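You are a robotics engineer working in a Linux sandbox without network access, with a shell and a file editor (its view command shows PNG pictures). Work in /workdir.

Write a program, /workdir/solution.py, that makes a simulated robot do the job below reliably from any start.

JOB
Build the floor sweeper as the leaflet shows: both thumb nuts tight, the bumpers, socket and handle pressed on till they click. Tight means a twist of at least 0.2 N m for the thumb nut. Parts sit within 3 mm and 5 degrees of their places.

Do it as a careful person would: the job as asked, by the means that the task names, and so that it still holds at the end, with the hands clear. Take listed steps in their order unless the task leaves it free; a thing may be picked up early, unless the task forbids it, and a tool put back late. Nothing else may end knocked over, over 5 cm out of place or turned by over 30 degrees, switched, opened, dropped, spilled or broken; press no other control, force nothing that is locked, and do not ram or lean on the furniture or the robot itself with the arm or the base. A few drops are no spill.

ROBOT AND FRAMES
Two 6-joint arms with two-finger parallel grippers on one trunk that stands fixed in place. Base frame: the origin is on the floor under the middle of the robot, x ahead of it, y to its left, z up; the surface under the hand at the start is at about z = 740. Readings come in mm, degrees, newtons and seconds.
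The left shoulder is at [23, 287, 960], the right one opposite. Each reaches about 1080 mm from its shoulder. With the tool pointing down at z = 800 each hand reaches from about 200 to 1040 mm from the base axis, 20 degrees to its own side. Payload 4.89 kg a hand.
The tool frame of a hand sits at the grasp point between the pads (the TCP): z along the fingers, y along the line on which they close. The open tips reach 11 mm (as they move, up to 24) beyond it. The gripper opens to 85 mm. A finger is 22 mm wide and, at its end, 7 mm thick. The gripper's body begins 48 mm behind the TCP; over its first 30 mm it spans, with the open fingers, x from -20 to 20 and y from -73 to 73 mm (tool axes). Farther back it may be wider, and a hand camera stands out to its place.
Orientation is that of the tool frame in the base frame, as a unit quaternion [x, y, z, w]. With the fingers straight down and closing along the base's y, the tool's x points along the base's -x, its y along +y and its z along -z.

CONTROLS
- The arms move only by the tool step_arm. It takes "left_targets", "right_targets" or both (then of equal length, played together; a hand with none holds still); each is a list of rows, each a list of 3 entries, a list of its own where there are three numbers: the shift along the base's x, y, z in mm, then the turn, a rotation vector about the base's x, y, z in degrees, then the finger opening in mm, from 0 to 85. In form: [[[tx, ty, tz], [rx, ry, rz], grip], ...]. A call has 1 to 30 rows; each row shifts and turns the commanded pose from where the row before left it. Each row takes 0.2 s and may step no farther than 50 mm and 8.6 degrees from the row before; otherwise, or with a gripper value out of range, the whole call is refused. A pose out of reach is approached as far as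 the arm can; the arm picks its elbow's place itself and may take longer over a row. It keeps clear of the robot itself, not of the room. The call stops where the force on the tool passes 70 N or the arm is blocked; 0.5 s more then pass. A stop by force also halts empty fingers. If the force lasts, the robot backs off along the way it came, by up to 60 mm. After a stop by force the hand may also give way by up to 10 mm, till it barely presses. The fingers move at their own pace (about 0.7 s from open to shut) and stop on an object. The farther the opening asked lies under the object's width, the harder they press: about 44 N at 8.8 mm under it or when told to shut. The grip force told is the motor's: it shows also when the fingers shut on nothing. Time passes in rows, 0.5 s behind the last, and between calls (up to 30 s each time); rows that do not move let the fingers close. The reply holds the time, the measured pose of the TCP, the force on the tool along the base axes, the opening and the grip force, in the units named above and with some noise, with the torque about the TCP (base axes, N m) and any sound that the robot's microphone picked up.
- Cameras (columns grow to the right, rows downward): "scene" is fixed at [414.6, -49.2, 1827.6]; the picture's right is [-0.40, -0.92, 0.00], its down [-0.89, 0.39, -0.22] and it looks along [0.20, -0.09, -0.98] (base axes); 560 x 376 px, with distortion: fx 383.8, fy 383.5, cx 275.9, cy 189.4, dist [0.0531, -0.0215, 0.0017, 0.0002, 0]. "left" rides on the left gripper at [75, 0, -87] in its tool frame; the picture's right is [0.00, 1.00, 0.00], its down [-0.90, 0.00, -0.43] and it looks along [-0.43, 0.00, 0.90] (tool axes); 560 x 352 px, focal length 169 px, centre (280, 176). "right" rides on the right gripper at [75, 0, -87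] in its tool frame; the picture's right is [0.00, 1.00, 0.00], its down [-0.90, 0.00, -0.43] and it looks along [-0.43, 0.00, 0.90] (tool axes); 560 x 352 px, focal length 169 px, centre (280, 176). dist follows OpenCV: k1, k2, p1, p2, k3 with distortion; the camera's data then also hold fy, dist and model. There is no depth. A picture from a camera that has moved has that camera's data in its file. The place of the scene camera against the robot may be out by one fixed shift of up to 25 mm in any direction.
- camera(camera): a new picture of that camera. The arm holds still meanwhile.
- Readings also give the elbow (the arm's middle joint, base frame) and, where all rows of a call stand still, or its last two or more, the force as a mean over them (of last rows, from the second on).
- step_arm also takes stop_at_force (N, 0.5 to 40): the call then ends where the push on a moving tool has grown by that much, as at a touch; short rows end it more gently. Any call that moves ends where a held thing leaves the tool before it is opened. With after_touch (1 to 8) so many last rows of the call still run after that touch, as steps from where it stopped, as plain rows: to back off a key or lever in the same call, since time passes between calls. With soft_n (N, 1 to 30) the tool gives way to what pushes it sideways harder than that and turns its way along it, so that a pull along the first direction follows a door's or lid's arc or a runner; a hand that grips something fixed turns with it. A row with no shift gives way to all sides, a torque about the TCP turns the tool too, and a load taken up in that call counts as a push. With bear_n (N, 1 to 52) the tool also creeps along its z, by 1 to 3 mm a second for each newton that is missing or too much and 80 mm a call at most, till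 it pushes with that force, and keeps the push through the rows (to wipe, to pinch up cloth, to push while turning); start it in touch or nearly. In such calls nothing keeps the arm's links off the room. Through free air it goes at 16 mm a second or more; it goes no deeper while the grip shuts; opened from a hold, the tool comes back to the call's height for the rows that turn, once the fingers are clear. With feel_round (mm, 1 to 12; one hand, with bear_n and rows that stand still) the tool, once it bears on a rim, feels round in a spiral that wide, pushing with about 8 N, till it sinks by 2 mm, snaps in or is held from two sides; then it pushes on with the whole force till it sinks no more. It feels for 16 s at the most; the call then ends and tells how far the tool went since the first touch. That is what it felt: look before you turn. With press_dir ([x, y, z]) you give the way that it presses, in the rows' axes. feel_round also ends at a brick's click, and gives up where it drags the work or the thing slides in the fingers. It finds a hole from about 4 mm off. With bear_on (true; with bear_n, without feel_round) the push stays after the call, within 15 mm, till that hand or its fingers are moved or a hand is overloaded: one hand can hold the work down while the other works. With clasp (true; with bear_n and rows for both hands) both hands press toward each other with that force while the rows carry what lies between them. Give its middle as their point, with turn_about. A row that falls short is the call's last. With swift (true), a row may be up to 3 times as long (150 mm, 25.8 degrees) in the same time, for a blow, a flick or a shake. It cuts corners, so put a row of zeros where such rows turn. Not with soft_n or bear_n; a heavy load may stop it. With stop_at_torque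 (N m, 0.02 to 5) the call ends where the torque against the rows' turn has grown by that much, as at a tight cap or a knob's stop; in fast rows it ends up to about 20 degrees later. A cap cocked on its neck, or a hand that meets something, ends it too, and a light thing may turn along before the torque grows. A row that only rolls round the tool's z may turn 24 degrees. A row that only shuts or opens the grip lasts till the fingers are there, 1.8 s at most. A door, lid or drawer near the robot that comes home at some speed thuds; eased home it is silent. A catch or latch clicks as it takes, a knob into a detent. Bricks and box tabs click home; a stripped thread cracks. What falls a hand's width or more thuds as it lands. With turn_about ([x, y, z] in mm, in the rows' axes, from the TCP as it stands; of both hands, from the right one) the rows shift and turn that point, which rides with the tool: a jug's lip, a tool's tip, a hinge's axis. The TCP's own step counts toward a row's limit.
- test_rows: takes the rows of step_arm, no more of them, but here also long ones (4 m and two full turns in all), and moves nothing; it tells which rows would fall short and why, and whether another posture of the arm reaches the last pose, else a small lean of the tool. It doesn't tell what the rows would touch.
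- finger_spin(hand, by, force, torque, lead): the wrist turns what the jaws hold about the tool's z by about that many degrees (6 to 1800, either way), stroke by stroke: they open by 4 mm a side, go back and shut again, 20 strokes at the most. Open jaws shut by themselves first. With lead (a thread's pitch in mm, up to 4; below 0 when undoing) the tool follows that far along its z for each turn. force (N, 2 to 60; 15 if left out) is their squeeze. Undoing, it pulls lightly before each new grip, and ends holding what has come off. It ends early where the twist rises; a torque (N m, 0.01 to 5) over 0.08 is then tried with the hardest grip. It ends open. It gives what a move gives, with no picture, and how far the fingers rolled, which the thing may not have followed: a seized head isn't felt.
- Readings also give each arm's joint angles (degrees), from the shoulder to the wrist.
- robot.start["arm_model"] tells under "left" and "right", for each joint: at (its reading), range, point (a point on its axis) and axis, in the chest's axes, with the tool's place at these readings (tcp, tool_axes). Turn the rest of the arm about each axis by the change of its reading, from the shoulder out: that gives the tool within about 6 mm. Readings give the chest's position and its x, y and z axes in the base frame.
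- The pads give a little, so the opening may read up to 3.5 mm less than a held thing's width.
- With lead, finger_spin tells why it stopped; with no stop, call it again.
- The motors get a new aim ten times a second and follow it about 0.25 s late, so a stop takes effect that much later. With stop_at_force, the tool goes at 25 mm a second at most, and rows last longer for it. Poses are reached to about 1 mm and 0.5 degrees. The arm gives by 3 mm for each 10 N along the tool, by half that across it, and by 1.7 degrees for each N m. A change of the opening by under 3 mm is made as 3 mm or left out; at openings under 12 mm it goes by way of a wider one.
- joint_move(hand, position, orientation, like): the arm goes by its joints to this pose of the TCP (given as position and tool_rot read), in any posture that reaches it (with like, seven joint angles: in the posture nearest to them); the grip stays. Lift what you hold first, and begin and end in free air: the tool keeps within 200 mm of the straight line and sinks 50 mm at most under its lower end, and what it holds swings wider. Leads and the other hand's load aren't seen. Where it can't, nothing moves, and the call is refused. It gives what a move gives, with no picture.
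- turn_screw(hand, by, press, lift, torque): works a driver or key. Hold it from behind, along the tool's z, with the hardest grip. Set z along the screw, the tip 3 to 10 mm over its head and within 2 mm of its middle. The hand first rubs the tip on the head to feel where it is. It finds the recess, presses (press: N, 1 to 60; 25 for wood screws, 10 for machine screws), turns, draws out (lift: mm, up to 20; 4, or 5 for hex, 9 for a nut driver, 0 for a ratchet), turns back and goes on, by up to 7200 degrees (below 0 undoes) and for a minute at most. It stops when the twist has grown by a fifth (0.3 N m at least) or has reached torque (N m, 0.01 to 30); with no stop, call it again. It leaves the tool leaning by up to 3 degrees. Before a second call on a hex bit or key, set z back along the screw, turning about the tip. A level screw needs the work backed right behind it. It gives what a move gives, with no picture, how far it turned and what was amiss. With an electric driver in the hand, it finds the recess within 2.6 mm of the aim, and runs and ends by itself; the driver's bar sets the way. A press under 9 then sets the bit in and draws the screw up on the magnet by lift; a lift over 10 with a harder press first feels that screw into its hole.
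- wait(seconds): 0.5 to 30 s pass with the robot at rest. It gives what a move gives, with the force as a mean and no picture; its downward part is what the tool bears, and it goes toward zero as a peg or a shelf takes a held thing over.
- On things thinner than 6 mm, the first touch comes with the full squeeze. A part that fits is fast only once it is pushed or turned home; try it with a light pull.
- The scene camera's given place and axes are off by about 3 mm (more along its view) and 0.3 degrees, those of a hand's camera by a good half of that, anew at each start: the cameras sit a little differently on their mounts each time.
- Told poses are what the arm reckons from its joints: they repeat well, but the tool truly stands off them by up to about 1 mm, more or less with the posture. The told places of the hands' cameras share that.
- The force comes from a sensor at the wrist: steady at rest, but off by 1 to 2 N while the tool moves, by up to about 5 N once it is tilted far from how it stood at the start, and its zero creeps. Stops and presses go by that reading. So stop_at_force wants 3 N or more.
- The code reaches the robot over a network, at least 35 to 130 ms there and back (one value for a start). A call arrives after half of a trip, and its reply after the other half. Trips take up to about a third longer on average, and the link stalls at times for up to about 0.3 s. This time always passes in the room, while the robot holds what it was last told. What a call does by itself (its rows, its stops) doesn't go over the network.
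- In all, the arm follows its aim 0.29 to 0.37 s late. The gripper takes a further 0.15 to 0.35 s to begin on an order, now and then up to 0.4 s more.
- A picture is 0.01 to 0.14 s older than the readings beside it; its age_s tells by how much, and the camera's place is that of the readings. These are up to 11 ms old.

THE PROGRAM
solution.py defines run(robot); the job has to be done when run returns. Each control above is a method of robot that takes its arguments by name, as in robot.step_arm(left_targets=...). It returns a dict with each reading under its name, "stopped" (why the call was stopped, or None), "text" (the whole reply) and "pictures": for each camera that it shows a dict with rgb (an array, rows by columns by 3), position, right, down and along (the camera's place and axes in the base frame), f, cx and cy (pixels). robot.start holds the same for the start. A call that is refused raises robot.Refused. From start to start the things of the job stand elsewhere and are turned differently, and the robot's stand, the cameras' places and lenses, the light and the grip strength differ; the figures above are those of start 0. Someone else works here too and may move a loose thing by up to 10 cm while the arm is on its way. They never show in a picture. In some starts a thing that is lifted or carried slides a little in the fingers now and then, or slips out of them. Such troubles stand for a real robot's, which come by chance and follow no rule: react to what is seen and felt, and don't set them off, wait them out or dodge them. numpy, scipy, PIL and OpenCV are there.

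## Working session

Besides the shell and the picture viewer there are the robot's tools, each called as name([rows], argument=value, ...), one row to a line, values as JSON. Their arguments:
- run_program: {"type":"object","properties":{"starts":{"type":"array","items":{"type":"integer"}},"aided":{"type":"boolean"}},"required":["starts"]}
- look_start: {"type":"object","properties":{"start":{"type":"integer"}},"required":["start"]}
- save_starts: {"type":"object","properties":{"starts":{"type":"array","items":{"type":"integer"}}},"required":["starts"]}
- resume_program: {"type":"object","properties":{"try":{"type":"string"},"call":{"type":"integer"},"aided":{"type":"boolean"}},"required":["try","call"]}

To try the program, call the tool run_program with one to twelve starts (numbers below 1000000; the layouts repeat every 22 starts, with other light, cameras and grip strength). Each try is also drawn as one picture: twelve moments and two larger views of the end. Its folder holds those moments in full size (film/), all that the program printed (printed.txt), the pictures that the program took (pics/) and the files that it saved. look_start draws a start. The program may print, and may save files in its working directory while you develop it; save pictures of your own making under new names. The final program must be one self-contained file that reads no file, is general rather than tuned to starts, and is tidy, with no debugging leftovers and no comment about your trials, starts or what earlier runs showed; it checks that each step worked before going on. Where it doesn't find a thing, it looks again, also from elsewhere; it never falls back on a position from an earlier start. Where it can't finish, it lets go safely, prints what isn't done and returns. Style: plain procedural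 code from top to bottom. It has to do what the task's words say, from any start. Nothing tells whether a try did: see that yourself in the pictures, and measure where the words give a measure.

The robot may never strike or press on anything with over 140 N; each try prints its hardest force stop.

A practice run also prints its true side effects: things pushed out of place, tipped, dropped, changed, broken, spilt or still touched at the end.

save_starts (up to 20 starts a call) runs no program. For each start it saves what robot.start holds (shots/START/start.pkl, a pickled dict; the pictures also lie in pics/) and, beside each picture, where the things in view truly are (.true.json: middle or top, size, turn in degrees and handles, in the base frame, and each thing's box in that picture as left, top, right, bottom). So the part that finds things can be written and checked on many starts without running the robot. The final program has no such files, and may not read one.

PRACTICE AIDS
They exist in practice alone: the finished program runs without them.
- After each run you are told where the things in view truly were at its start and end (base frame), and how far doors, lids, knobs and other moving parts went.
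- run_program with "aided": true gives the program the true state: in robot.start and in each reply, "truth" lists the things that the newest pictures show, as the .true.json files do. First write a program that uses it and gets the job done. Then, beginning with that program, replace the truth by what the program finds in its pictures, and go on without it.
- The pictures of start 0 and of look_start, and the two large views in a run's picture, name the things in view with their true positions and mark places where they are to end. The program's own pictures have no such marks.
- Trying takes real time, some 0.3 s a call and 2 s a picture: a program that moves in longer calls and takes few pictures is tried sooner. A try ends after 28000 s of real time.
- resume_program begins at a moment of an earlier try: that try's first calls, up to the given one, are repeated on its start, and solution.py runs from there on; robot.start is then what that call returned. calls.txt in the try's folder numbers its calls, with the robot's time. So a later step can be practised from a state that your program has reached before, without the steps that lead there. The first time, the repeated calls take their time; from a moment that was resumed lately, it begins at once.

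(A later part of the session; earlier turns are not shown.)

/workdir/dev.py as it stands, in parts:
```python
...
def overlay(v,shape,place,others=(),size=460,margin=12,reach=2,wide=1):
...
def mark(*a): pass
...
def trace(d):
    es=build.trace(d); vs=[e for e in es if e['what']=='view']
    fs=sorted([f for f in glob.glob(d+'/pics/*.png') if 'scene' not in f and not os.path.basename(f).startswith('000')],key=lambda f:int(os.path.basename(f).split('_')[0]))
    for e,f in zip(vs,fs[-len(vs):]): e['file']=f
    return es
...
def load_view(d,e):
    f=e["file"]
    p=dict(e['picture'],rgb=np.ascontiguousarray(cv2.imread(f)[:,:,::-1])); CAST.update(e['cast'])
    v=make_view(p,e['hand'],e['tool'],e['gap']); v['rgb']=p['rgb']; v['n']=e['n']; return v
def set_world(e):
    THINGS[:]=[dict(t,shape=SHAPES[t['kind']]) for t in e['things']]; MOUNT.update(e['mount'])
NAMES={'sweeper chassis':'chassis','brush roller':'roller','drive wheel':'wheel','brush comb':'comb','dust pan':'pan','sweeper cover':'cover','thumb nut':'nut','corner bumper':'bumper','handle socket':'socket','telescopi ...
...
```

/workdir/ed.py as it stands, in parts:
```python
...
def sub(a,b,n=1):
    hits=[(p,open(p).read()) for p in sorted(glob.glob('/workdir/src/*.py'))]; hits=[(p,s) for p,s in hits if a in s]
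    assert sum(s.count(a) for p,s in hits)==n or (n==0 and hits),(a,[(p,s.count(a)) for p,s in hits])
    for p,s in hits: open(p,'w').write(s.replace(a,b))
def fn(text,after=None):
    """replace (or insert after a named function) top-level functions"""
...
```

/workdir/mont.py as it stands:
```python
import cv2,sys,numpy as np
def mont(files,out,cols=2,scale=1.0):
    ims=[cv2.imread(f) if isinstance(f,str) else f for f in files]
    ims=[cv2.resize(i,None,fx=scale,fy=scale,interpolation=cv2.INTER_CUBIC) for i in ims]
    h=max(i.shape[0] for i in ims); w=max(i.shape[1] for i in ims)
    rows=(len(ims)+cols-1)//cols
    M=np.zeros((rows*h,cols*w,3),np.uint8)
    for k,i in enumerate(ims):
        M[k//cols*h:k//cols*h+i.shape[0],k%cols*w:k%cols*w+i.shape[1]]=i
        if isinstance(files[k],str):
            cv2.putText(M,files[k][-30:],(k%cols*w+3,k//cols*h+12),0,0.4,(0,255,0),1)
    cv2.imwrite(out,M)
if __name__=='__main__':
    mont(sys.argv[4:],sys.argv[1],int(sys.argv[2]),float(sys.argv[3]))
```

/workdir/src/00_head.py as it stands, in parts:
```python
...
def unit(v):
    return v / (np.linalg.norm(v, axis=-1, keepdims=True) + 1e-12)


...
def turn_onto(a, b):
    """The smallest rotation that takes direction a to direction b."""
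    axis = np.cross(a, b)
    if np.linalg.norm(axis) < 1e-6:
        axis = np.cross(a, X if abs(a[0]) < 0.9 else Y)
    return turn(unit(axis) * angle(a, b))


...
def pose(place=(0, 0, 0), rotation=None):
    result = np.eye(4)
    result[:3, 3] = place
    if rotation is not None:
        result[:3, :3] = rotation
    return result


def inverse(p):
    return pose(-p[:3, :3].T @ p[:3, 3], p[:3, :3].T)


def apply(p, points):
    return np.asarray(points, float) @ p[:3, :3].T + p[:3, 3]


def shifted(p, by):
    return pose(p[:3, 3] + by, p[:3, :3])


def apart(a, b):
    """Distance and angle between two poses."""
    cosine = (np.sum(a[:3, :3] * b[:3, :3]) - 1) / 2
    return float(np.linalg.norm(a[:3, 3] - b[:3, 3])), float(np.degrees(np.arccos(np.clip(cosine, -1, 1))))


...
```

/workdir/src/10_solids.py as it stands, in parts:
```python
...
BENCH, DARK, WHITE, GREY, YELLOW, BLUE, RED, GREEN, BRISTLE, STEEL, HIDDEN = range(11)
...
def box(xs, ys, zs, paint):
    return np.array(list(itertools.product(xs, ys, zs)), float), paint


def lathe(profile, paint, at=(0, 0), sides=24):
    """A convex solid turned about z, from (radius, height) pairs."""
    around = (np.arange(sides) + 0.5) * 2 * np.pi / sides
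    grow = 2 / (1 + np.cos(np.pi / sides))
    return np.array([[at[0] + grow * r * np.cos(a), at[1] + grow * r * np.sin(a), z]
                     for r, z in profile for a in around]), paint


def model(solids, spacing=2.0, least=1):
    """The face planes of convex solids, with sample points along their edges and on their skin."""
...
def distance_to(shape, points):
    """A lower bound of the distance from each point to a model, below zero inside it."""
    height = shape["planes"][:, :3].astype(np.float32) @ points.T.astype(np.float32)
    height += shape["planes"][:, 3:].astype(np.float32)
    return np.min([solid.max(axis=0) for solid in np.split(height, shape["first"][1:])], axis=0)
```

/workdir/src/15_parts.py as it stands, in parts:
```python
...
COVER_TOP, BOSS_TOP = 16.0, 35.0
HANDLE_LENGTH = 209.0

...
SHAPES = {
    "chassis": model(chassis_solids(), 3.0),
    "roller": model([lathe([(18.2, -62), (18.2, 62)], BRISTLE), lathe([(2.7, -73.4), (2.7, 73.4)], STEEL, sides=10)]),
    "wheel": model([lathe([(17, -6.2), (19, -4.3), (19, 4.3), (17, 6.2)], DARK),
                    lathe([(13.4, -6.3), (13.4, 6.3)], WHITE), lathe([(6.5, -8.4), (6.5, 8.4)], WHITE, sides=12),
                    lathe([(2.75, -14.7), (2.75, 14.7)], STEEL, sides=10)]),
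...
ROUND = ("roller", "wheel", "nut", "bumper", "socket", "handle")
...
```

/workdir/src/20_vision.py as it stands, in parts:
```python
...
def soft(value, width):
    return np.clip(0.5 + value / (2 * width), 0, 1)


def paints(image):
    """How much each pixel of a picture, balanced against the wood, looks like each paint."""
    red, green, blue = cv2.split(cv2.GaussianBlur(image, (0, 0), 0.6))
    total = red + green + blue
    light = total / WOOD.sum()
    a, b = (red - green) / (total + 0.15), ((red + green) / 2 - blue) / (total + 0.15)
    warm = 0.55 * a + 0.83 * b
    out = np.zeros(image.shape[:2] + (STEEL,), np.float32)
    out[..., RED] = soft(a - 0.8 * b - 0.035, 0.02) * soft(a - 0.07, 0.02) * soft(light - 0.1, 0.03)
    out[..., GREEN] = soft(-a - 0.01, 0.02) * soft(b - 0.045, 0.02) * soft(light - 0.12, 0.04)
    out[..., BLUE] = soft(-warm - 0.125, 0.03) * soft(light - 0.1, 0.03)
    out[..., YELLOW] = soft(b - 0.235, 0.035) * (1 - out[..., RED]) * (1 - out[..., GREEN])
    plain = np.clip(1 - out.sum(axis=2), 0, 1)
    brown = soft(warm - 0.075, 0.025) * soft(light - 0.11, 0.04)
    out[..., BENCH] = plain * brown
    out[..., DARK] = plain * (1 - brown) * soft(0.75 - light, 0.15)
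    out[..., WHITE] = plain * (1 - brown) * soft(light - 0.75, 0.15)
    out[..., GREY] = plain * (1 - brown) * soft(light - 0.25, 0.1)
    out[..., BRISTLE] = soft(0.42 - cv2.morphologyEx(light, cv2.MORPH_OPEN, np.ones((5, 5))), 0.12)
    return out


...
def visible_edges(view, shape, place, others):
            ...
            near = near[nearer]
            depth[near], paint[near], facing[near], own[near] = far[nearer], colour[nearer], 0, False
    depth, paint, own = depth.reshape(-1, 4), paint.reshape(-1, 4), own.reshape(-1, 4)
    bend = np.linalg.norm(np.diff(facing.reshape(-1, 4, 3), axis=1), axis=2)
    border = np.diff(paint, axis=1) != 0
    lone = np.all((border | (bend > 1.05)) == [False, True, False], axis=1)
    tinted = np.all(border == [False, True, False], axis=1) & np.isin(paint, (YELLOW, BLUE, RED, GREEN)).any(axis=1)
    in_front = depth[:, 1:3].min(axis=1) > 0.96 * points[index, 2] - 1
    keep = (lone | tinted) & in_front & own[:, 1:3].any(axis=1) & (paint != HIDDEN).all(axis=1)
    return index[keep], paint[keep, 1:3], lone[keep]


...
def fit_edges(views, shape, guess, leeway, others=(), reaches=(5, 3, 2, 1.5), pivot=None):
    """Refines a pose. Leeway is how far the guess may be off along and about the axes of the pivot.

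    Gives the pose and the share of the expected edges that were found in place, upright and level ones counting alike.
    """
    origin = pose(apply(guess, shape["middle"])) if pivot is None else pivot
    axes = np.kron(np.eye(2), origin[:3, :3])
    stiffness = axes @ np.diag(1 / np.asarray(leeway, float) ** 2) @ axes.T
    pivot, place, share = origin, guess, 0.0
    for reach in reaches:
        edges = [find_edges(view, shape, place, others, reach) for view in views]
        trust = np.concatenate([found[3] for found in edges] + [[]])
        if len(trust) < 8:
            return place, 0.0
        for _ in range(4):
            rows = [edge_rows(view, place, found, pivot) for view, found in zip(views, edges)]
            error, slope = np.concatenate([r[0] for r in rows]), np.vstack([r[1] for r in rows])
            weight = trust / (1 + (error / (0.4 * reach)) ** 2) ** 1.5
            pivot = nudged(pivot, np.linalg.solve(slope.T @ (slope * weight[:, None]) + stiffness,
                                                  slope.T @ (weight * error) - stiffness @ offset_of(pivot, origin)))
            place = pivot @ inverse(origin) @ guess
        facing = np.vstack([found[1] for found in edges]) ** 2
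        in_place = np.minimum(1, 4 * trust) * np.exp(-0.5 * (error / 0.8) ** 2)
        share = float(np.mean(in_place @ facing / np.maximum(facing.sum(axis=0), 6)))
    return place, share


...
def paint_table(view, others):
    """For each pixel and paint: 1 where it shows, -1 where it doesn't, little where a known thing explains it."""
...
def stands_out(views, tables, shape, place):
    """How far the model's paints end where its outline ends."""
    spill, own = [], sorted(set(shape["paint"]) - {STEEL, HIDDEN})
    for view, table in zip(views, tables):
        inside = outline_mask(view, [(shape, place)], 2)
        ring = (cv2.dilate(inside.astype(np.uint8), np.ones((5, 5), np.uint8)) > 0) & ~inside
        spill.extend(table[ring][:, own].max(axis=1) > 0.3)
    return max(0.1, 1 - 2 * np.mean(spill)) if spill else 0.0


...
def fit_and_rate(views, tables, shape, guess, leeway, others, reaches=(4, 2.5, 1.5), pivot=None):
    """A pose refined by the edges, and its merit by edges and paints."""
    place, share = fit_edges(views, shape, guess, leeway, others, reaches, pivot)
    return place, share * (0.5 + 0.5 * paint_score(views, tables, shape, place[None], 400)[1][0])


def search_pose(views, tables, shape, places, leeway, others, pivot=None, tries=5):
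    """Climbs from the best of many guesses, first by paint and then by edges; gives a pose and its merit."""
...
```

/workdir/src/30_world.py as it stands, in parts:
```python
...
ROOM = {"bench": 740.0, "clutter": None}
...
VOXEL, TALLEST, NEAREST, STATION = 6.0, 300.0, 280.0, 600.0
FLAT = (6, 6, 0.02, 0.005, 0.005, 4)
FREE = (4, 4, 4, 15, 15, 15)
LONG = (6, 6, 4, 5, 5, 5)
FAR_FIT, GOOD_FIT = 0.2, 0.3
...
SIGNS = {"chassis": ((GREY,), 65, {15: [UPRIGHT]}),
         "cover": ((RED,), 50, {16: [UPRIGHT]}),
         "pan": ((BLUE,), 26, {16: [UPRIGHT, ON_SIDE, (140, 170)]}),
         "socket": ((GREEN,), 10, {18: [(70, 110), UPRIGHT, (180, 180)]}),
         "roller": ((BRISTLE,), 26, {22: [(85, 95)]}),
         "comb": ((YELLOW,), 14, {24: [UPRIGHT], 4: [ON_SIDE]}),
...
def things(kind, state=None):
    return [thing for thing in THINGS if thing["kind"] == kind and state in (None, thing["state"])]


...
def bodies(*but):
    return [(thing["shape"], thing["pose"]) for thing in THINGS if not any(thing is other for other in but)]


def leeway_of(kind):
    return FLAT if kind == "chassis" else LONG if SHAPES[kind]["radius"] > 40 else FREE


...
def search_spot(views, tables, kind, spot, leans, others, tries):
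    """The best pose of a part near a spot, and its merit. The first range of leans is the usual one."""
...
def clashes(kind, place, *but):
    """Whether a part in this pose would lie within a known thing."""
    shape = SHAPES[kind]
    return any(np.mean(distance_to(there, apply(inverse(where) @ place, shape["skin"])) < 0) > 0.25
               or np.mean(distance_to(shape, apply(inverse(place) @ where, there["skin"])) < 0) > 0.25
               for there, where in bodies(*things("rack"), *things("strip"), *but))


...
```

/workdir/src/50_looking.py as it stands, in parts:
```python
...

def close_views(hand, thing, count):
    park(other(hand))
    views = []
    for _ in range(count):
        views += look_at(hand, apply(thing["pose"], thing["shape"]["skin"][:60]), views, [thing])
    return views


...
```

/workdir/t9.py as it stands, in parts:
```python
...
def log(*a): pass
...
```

View /workdir/v/a.png

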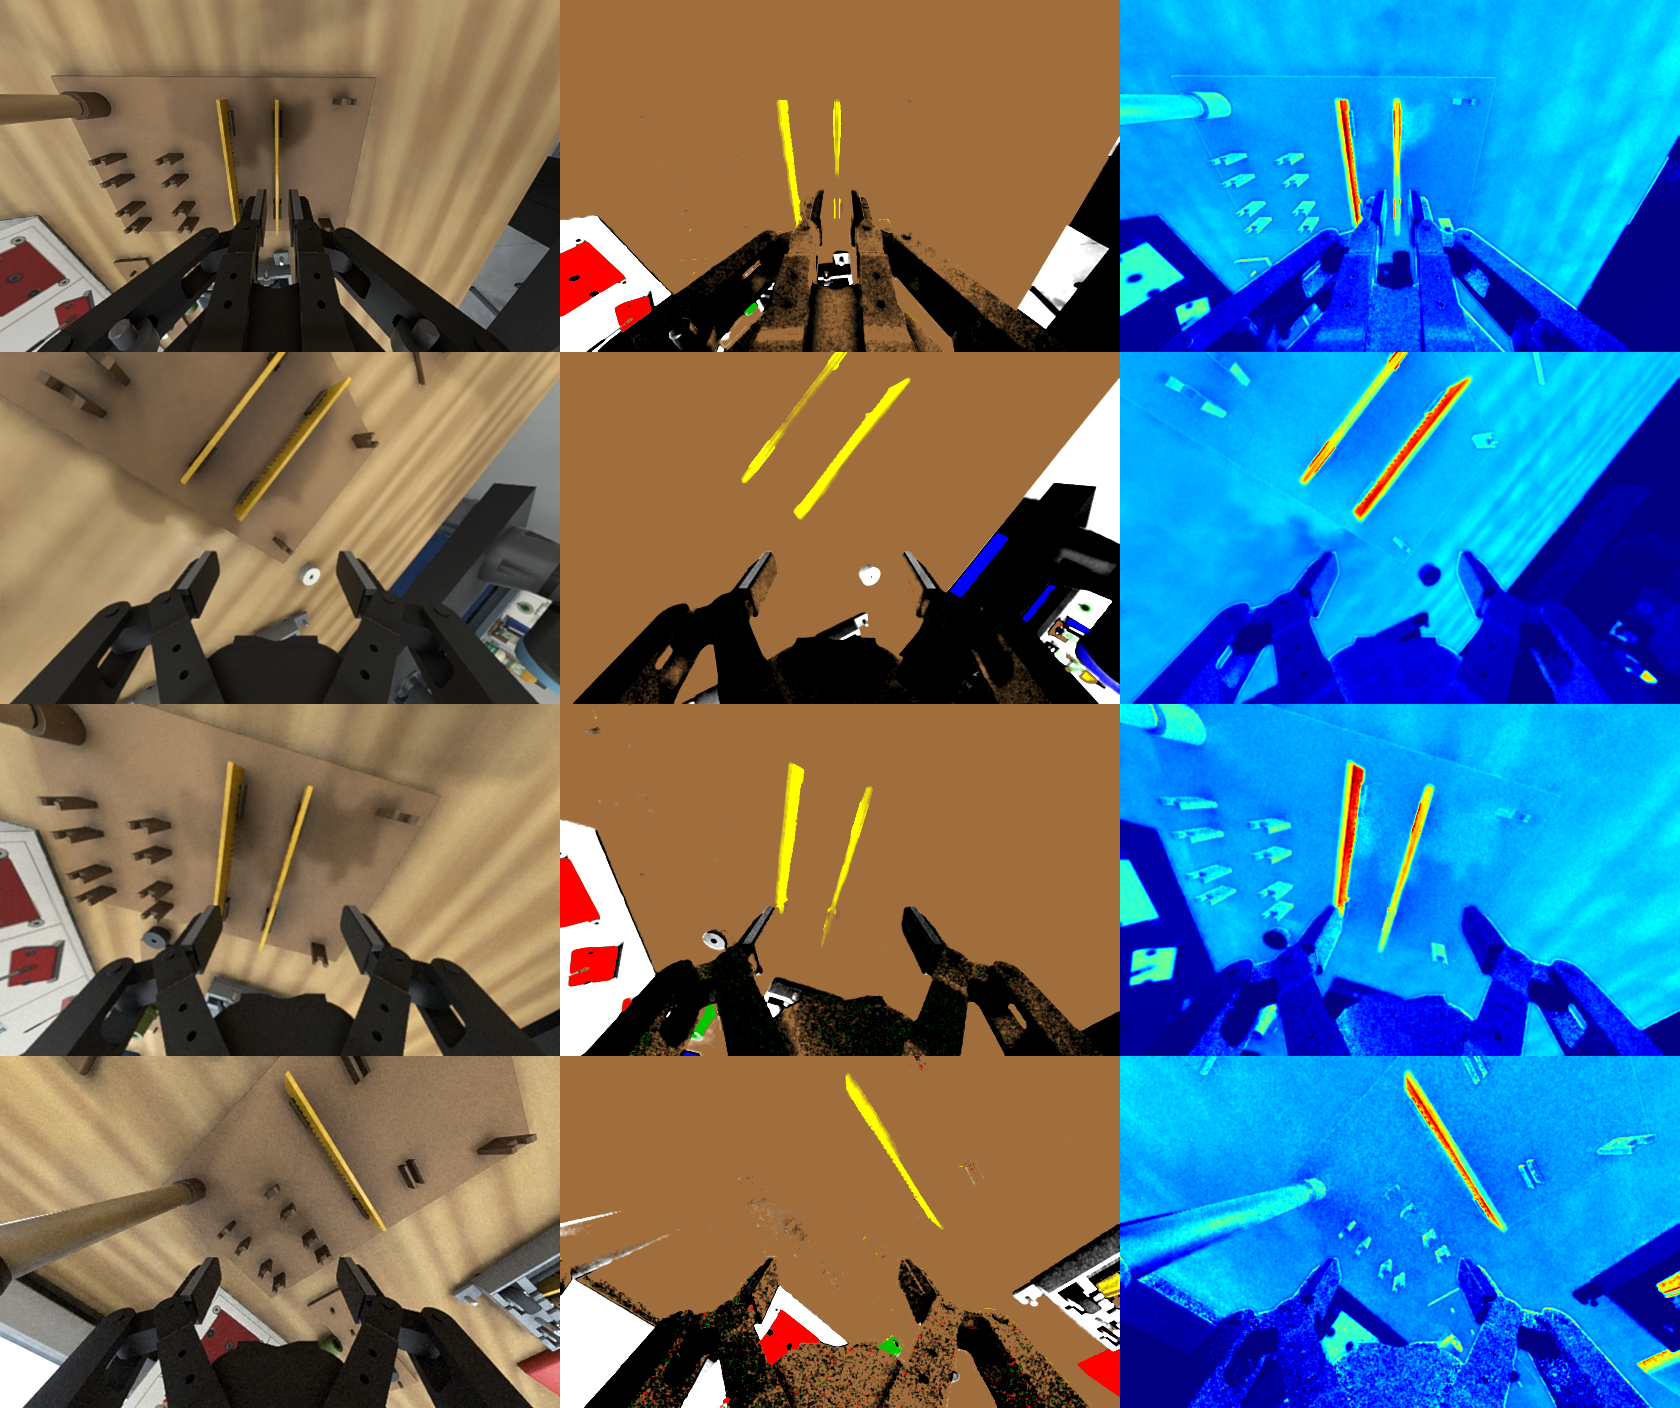

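```bash
cd /workdir && cat > t11.py <<'EOF'
"""true position of held parts in the tool frame, per hold sequence"""
from dev import *
for d in [d for p in sys.argv[1:] for d in sorted(glob.glob('runs/'+p))]:
    es=build.trace(d); V={e['n']:e for e in es if e['what']=='view'}; seq=[]; out=[]
    for e in es:
        if e['what']=='fit' and e['tag']=='take':
            if seq: out.append(seq)
            seq=[]
        if e['what']=='fit' and e['tag']=='hold':
            v=V[e['views'][0]]; m=apply(e['place'],SHAPES[e['kind']]['middle'])
            ts=[t for t in v['truth'] or [] if NAMES.get(t['name'])==e['kind']]
            if ts:
                t=min(ts,key=lambda t:np.linalg.norm(m-t['centre']))
                seq.append((e['n'],e['kind'],apply(inverse(v['tool']),t['centre']),t['tilt'],-v['tool'][2,:3]))
    for seq in out+[seq]:
        for a,b in zip(seq[:3],seq[1:3]):
            if np.linalg.norm(a[2]-b[2])>1.7: print(d[5:],a[0],b[0],a[1],b[2]-a[2],a[3],b[3],'g',a[4],b[4])
    print(d,len(out)+1)
EOF
python3 t11.py '00[789]*' '010*'; grep -h -B4 'no longer' runs/0{09,10}*/log.txt | cut -c1-260
```

```text
runs/007_start0 1
runs/008_start0 3
008_start1 103 107 wheel [ 0.56 -2.03  5.1 ] 66 61 g [-0.04 -0.07  1.  ] [ 0.04 -0.01  1.  ]
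008_start1 150 155 wheel [-0.44  0.11  3.38] 77 23 g [ 0.07 -0.96  0.28] [ 0.   -0.01  1.  ]
008_start1 209 213 wheel [ 1.41 -0.56  0.87] 49 37 g [ 0.18 -0.18  0.97] [-0. -0.  1.]
runs/008_start1 7
runs/008_start4 1
009_start0 105 110 wheel [-0.78  0.91  1.21] 79 29 g [-0.26 -0.88  0.4 ] [0.15 0.21 0.97]
009_start0 189 193 wheel [-0.51 -0.1   1.75] 62 97 g [ 0.02 -0.11  0.99] [ 0.76 -0.2   0.61]
runs/009_start0 11
runs/009_start2 11
009_start4 92 95 wheel [0.19 2.68 0.34] 114 67 g [0.   0.02 1.  ] [-0.86 -0.01  0.5 ]
runs/009_start4 11
010_start12 192 197 wheel [ 0.36 -2.   -1.19] 65 11 g [ 0.02 -0.89  0.46] [0. 0. 1.]
010_start12 227 229 wheel [-0.24 -0.88  2.53] 9 9 g [0.03 0.13 0.99] [-0. -0.  1.]
010_start12 272 278 wheel [-1.26 -0.95 -0.91] 119 147 g [-0.35 -0.87  0.36] [ 0.01 -0.    1.  ]
010_start12 456 458 pan [0.2  0.85 4.6 ] 0 1 g [-0. -0.  1.] [ 0.01 -0.    1.  ]
010_start12 458 461 pan [-0.46 -0.39  4.41] 1 1 g [ 0.01 -0.    1.  ] [ 0.01 -0.    1.  ]
runs/010_start12 14
runs/010_start19 12
runs/010_start2 1
010_start20 108 112 wheel [0.07 1.32 1.16] 71 24 g [ 0.02 -0.93  0.37] [-0. -0.  1.]
010_start20 173 176 wheel [ 0.26 -0.22 -1.88] 117 68 g [ 0.02 -0.12  0.99] [ 0.88 -0.13  0.45]
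010_start20 241 244 wheel [0.48 0.06 3.13] 144 151 g [0.12 0.06 0.99] [0. 0. 1.]
runs/010_start20 10
runs/010_start5 11
010_start8 195 199 wheel [0.37 1.7  0.92] 166 175 g [ 0.17 -0.    0.99] [-0.  0.  1.]
runs/010_start8 13
[468 985s]    . step left 2 0.00  p (529.40 23.00 815.50) F (0.50 0.20 0.10) T (-0.04 0.07 0.02) gap 5.90 43.60 
[469 986s]    . step left 2 0.00  p (530.50 22.40 815.10) F (0.60 -0.10 0.00) T (0.00 0.08 0.01) gap 5.90 43.70 
[470 987s]    . step left 2 0.00  p (530.50 22.40 815.20) F (0.60 0.30 -0.10) T (-0.05 0.08 0.01) gap 5.90 43.70 
[471 989s]    . step left 9 0.00 {'stop_at_force': 7} p (530.70 21.90 802.30) F (-0.50 1.10 3.40) T (-0.12 0.13 0.02) gap 0.00 36.00 stopped in row 8 (left hand): TOUCH the tool got
[471 989s] TROUBLE pan the pan is no longer in the fingers
--
[122 298s] placing right inf None
[122 298s] handover 0 [440.   -60.   814.86] [-0.    0.86 -0.52] [-0.   -0.86 -0.52]
[122 298s] route right 0 (10.87 30.00)
[123 302s]    . step right 30 0.00  p (610.20 -305.00 840.00) F (0.00 0.30 -0.60) T (-0.02 0.01 0.01) gap 0.00 39.30 stopped in row 5 (right hand): the held thing left the tool; the commanded pose is now the measured one
[123 302s] TROUBLE wheel the wheel is no longer in the fingers
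```

```bash
cd /workdir && cat > /tmp/p.py <<'EOF'
import sys; sys.path.insert(0,'/workdir')
from ed import *
sub('''    out[..., YELLOW] = soft(b - 0.235, 0.035) * (1 - out[..., RED]) * (1 - out[..., GREEN])''',
'''    out[..., YELLOW] = soft(b + 0.1 * np.clip(light, 0.6, 1.3) - 0.295, 0.03) * np.clip(1 - out.sum(axis=2), 0, 1)''')
sub('''keep = (lone | tinted) & in_front & own''','''keep = (lone & in_front | tinted) & own''')
sub('''        facing = np.vstack([found[1] for found in edges]) ** 2
        in_place = np.minimum(1, 4 * trust) * np.exp(-0.5 * (error / 0.8) ** 2)
        share = float(np.mean(in_place @ facing / np.maximum(facing.sum(axis=0), 6)))
''','''        facing = unit(slope[:, :3] @ place[:3, :3]) ** 2
        vote = facing @ (1 / (facing.sum(axis=0) + 8))
        share = float(vote @ (np.minimum(1, 4 * trust) * np.exp(-0.5 * (error / 0.8) ** 2)) / max(vote.sum(), 1.2))
''')
sub('''were found in place, upright and level ones counting alike.''','''were found in place, each axis counting alike.''')
sub('''    "roller": model([lathe([(18.2, -62), (18.2, 62)], BRISTLE), lathe([(2.7, -73.4), (2.7, 73.4)], STEEL, sides=10)]),''',
'''    "roller": model([lathe([(18.2, -59), (18.2, 59)], BRISTLE), lathe([(18.1, -63), (18.1, 63)], HIDDEN)]
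                    + [lathe([(2.7, s * 63), (2.7, s * 73.4)], GREY, sides=10) for s in (-1, 1)], 2.5, 2),''')
sub('''    spill, own = [], sorted(set(shape["paint"]) - {STEEL, HIDDEN})''','''    spill, own = [], [paint for paint in range(STEEL) if np.mean(shape["skin_paint"] == paint) > 0.1]''')
fn('''
def resting(kind, place):
    """The nearest pose in which a part stands or lies level on the bench or on a board."""
    up = place[:3, 2]
    rotation = turn_onto(up, up * (Z if abs(up[2]) > 0.7 else X + Y)) @ place[:3, :3]
    if kind not in ROUND:
        rotation = turn_onto(rotation[:, 0], rotation[:, 0] * (X + Y)) @ rotation
    place = pose(apply(place, SHAPES[kind]["middle"]) - rotation @ SHAPES[kind]["middle"], rotation)
    under = apply(place, SHAPES[kind]["corners"])[:, 2].min() - ROOM["bench"]
    foot = [[*place[:2, 3], ROOM["bench"] + 4]]
    on_board = any(distance_to(board["shape"], apply(inverse(board["pose"]), foot))[0] < 0
                   for board in things("rack") + things("strip"))
    return shifted(place, Z * (BOARD_TOP * on_board - under))


def refind(thing, views):
    """Fits a part anew at about its place; tells whether it is there."""
    kind, shape, others = thing["kind"], thing["shape"], bodies(thing)
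    tables = [paint_table(view, others) for view in views]
    place, merit = search_pose(views, tables, shape, thing["pose"][None], leeway_of(kind), others)
    found = [(place, merit * stands_out(views, tables, shape, place))]
    marked = apply(thing["pose"], shape["skin"][shape["skin_paint"] != STEEL]).mean(axis=0)
    found += [search_spot(views, tables, kind, marked, leans, others, 3) for leans in SIGNS[kind][2].values()]
    free, tried = max(found, key=lambda entry: entry[1])[0], []
    for guess, leeway, favour in ((free, leeway_of(kind), 1), (resting(kind, free), RESTING, 1.12)):
        for slide in range(-8, 9, 2) if kind in ("roller", "comb") else [0]:
            slid = shifted(guess, slide * guess[:3, np.argmax(shape["half"])])
            place, merit = fit_and_rate(views, tables, shape, slid, leeway, others)
            tried.append((place, favour * merit * stands_out(views, tables, shape, place)))
    place, merit = max(found + tried, key=lambda entry: entry[1])
    log("refind", kind, place[:3, 3], place[:3, 2], [max(entry[1] for entry in part) for part in (found, tried[:len(tried) // 2], tried[len(tried) // 2:])], "moved", apart(place, thing["pose"])[0])
    mark("refind", views, kind, place)
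    if merit < GOOD_FIT or clashes(kind, place, thing):
        return False
    thing["pose"] = place
    return True
''',after='close_views')
sub('''FLAT = (6, 6, 0.02, 0.005, 0.005, 4)
''','''FLAT = (6, 6, 0.02, 0.005, 0.005, 4)
RESTING = (6, 6, 0.15, 0.03, 0.03, 4)
''')
sub('''HANDLE_LENGTH = 209.0''','''HANDLE_LENGTH, BOARD_TOP = 209.0, 8.0''')
EOF
python3 /tmp/p.py; python3 t9.py roller,comb
```

```text
009_start0 53 roller ok |   0.4  -0.4  -0.5 tilt 90.0/71 | [0.63 0.64 0.66] 2.3s | take  -0.8  -0.2  -0.5 tilt 89.7/71 m 0.80
009_start0 280 comb ok |   1.0  -0.1   0.0 tilt  0.0/0 | [0.89 0.89 1.  ] 2.9s | take   0.9  -0.2   0.1 tilt  0.2/0 m 0.64
009_start0 329 comb ok |  -0.0  -0.3   0.3 tilt  0.0/0 | [0.75 0.78 0.86] 2.8s | take  -0.3  -0.1   0.3 tilt  0.4/0 m 0.59
009_start0 369 comb ok |   0.1  -0.9   0.3 tilt  9.9/10 | [0.67 0.67 0.21] 3.6s
009_start0 373 comb ok |   0.7  -2.5  -0.7 tilt 12.0/10 | [0.58 0.58 0.33] 3.6s
009_start2 55 roller ok |  -0.1  -0.7   0.3 tilt 90.0/0 | [0.73 0.74 0.82] 2.6s | take  -0.6  -0.8   0.5 tilt 89.8/0 m 0.85
009_start2 238 comb ok |   0.8   0.2  -0.0 tilt  0.0/0 | [0.83 0.85 0.98] 2.8s | take   0.9   0.1   0.0 tilt  0.2/0 m 0.86
009_start2 265 comb ok |  -0.5  -0.1   0.2 tilt  0.0/0 | [0.88 0.88 0.98] 2.9s | take  -1.1   0.1   0.2 tilt  0.2/0 m 0.86
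009_start2 307 comb ok |  -0.8  -0.8   0.2 tilt 49.0/50 | [0.76 0.76 0.25] 3.5s | take  -0.8  -0.1   0.1 tilt 49.1/50 m 0.67
009_start2 366 comb ok |   2.7   2.9 -27.9 tilt 89.7/44 | [0.63 0.67 0.62] 3.0s | take   2.7   2.9 -27.9 tilt 89.7/44 m 0.00
009_start4 53 roller ok |  -0.1  -1.2  -0.6 tilt 89.8/0 | [0.69 0.66 0.5 ] 2.3s | take  -0.2  -1.3  -0.4 tilt 89.5/0 m 0.79
009_start4 297 comb ok |   0.5   1.0  -0.4 tilt  0.8/0 | [0.93 0.93 0.89] 3.2s | take   0.5   1.8  -0.4 tilt  0.4/0 m 0.63
009_start4 331 comb ok |   0.8   1.3  -0.1 tilt  0.0/0 | [0.91 0.91 1.02] 2.8s | take   0.1   1.5   0.0 tilt  0.3/0 m 0.85
009_start4 338 comb ok |  -1.0  -0.1  -0.4 tilt 19.5/20 | [0.83 0.85 0.08] 3.1s | take  -1.4   0.2  -0.3 tilt 19.5/20 m 0.69
010_start12 55 roller ok |  -0.6  -0.2   0.2 tilt 90.0/0 | [0.63 0.65 0.72] 2.3s | take  -0.3  -0.2  -0.1 tilt 89.9/0 m 0.78
010_start12 346 comb ok |  -0.4  -0.3   0.1 tilt  0.0/0 | [0.74 0.77 0.89] 2.7s | take  -0.4  -0.3   0.2 tilt  0.4/0 m 0.67
010_start12 377 comb ok |   0.6   0.2  -0.0 tilt  0.0/0 | [0.81 0.89 0.91] 2.7s | take   0.6   0.2   0.1 tilt  0.4/0 m 0.95
010_start19 53 roller ok |  -0.4   0.0   0.4 tilt 85.4/5 | [0.71 0.71 0.41] 2.4s | take   0.3   0.6   0.7 tilt 85.6/5 m 0.76
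010_start19 241 comb ok |  -0.1  -0.1  -0.0 tilt  0.0/0 | [0.91 0.91 1.02] 2.8s | take   0.1  -0.4  -0.1 tilt  0.2/0 m 0.59
010_start19 247 comb ok |  -0.6   0.2  -0.0 tilt  0.0/0 | [0.88 0.89 0.99] 2.8s | take  -0.4  -0.1  -0.0 tilt  0.3/0 m 0.70
010_start19 253 comb ok |  -0.0   0.0   0.3 tilt  0.0/0 | [0.86 0.87 0.95] 3.1s | take   0.0   0.0   0.3 tilt  0.3/0 m 0.72
010_start19 284 comb ok |   0.1  -0.2  -0.0 tilt  0.0/0 | [0.81 0.83 1.02] 2.7s | take  -0.2  -0.2   0.1 tilt  0.1/0 m 0.80
010_start2 54 roller ok |  -0.2  -0.4   0.3 tilt 90.0/0 | [0.75 0.75 0.83] 2.8s | take  -0.7  -0.2   0.6 tilt 89.8/0 m 0.81
010_start20 53 roller ok |   0.7  -0.3   0.2 tilt 90.0/0 | [0.71 0.71 0.79] 2.4s | take  -0.7  -0.4   0.2 tilt 90.0/0 m 0.78
010_start20 259 comb ok |  -0.2   0.3   0.2 tilt  0.0/0 | [0.76 0.76 0.9 ] 2.7s | take  -0.4   0.2   0.1 tilt  0.1/0 m 0.87
010_start20 289 comb ok |   0.4  -0.5   0.1 tilt  0.0/0 | [0.73 0.64 0.84] 2.6s | take   0.1  -0.4   0.0 tilt  0.1/0 m 0.72
010_start20 295 comb ok |   0.7  -0.3   0.2 tilt  0.0/0 | [0.85 0.85 0.97] 2.7s | take   0.6  -0.1   0.1 tilt  0.1/0 m 0.92
010_start20 328 comb ok |   1.0   1.6   1.5 tilt 11.8/10 | [0.41 0.42 0.14] 3.2s
010_start5 53 roller ok |  -0.7   0.1   0.2 tilt 90.0/0 | [0.73 0.74 0.82] 2.5s | take  -0.7  -0.2   0.2 tilt 89.9/0 m 0.77
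010_start5 253 comb ok |  -0.4   0.2  -0.1 tilt  0.0/0 | [0.9 0.9 1. ] 2.3s | take  -0.3   0.4  -0.0 tilt  0.1/0 m 0.56
010_start5 260 comb ok |   0.2  -0.4  -0.1 tilt  0.0/0 | [0.53 0.84 1.02] 2.5s | take   0.2  -0.3  -0.0 tilt  0.3/0 m 0.63
010_start5 289 comb ok |   0.5   0.1  -0.2 tilt  0.0/0 | [0.9  0.9  1.01] 2.9s | take   0.7  -0.0  -0.2 tilt  0.1/0 m 0.73
010_start5 324 comb ok |   0.3  -0.1  -0.1 tilt  4.9/5 | [0.66 0.67 0.06] 3.5s | take   0.6  -0.2  -0.1 tilt  4.9/5 m 0.90
010_start5 333 comb ok |  -0.8   2.2   0.6 tilt 11.3/5 | [0.51 0.49 0.29] 3.4s
010_start8 54 roller ok |  -0.6  -0.2   0.5 tilt 90.0/0 | [0.75 0.76 0.83] 2.5s | take  -0.2   0.0   0.8 tilt 89.9/0 m 0.77
010_start8 275 comb ok |  -0.3   0.1  -0.1 tilt  0.0/0 | [0.9  0.91 0.99] 3.3s | take  -0.5   0.1   0.0 tilt  0.4/0 m 0.87
010_start8 306 comb ok |   0.3  -0.3   0.1 tilt  0.0/0 | [0.93 0.93 1.03] 2.4s | take   0.7   0.1   0.2 tilt  0.2/0 m 0.89
```

```bash
cd /workdir && cat > t12.py <<'EOF'
from dev import *
import dev; dev.log=lambda *a:None
def comb(L,top=13,w=1.55): return model([box((-L,L),(-w,w),(-3,top),YELLOW),box((-62,62),(-w,w),(-13,-3),HIDDEN)]+[box((s*62,s*L),(-w,w),(-13,-3),YELLOW) for s in(-1,1)],3.0,5)
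def roller(L,r=2.7,R=18.2): return model([lathe([(R,-59),(R,59)],BRISTLE),lathe([(R-.1,-63),(R-.1,63)],HIDDEN)]+[lathe([(r,s*63),(r,s*L)],GREY,sides=10) for s in(-1,1)],2.5,2)
C={'comb':[(a,comb(*a)) for a in((70.6,),(71,),(71.5,),(72,),(71.2,12.4),(71.2,13.6),(71.2,13,1.4),(71.2,13,1.7))],'roller':[(a,roller(*a)) for a in((72.4,),(72.9,),(73.4,),(73.9,),(73,2.5),(73,2.9),(73,2.7,17.9),(73,2.7,18.5))]}
R={k:[] for k in C}; ims=[]
for d in sorted(glob.glob('runs/010_*')):
    es=trace(d); V={e['n']:e for e in es if e['what']=='view'}; F=[e for e in es if e['what']=='fit']
    for e,f in zip(F,F[1:]):
        if e['tag']=='refind' and e['kind'] in C and f['tag']=='take':
            set_world(e); kind=e['kind']; views=[load_view(d,V[k]) for k in e['views']]
            th=min(things(kind),key=lambda t:apart(t['pose'],e['place'])[0]); refind(th,views); views.append(load_view(d,V[f['n']]))
            R[kind].append([fit_edges(views,sh,th['pose'],(2,2,1,.5,.5,1),bodies(th),(2,1.5))[1] for a,sh in C[kind]])
            if kind=='comb': ims.append(overlay(views[-1],th['shape'],fit_edges(views[-1:],th['shape'],th['pose'],(.7,.7,.4,.6,.6,.6),bodies(th),(3,2,1.5))[0],bodies(th),800,8))
for k in C:
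    for (a,_),m in zip(C[k],np.mean(R[k],0)): print(k,a,round(m,3))
mont(ims,'v/a.png',len(ims))
EOF
python3 t12.py
```

```text
comb (70.6,) 0.79
comb (71,) 0.834
comb (71.5,) 0.845
comb (72,) 0.793
comb (71.2, 12.4) 0.846
comb (71.2, 13.6) 0.844
comb (71.2, 13, 1.4) 0.834
comb (71.2, 13, 1.7) 0.827
roller (72.4,) 0.813
roller (72.9,) 0.85
roller (73.4,) 0.825
roller (73.9,) 0.759
roller (73, 2.5) 0.854
roller (73, 2.9) 0.85
roller (73, 2.7, 17.9) 0.807
roller (73, 2.7, 18.5) 0.85
```

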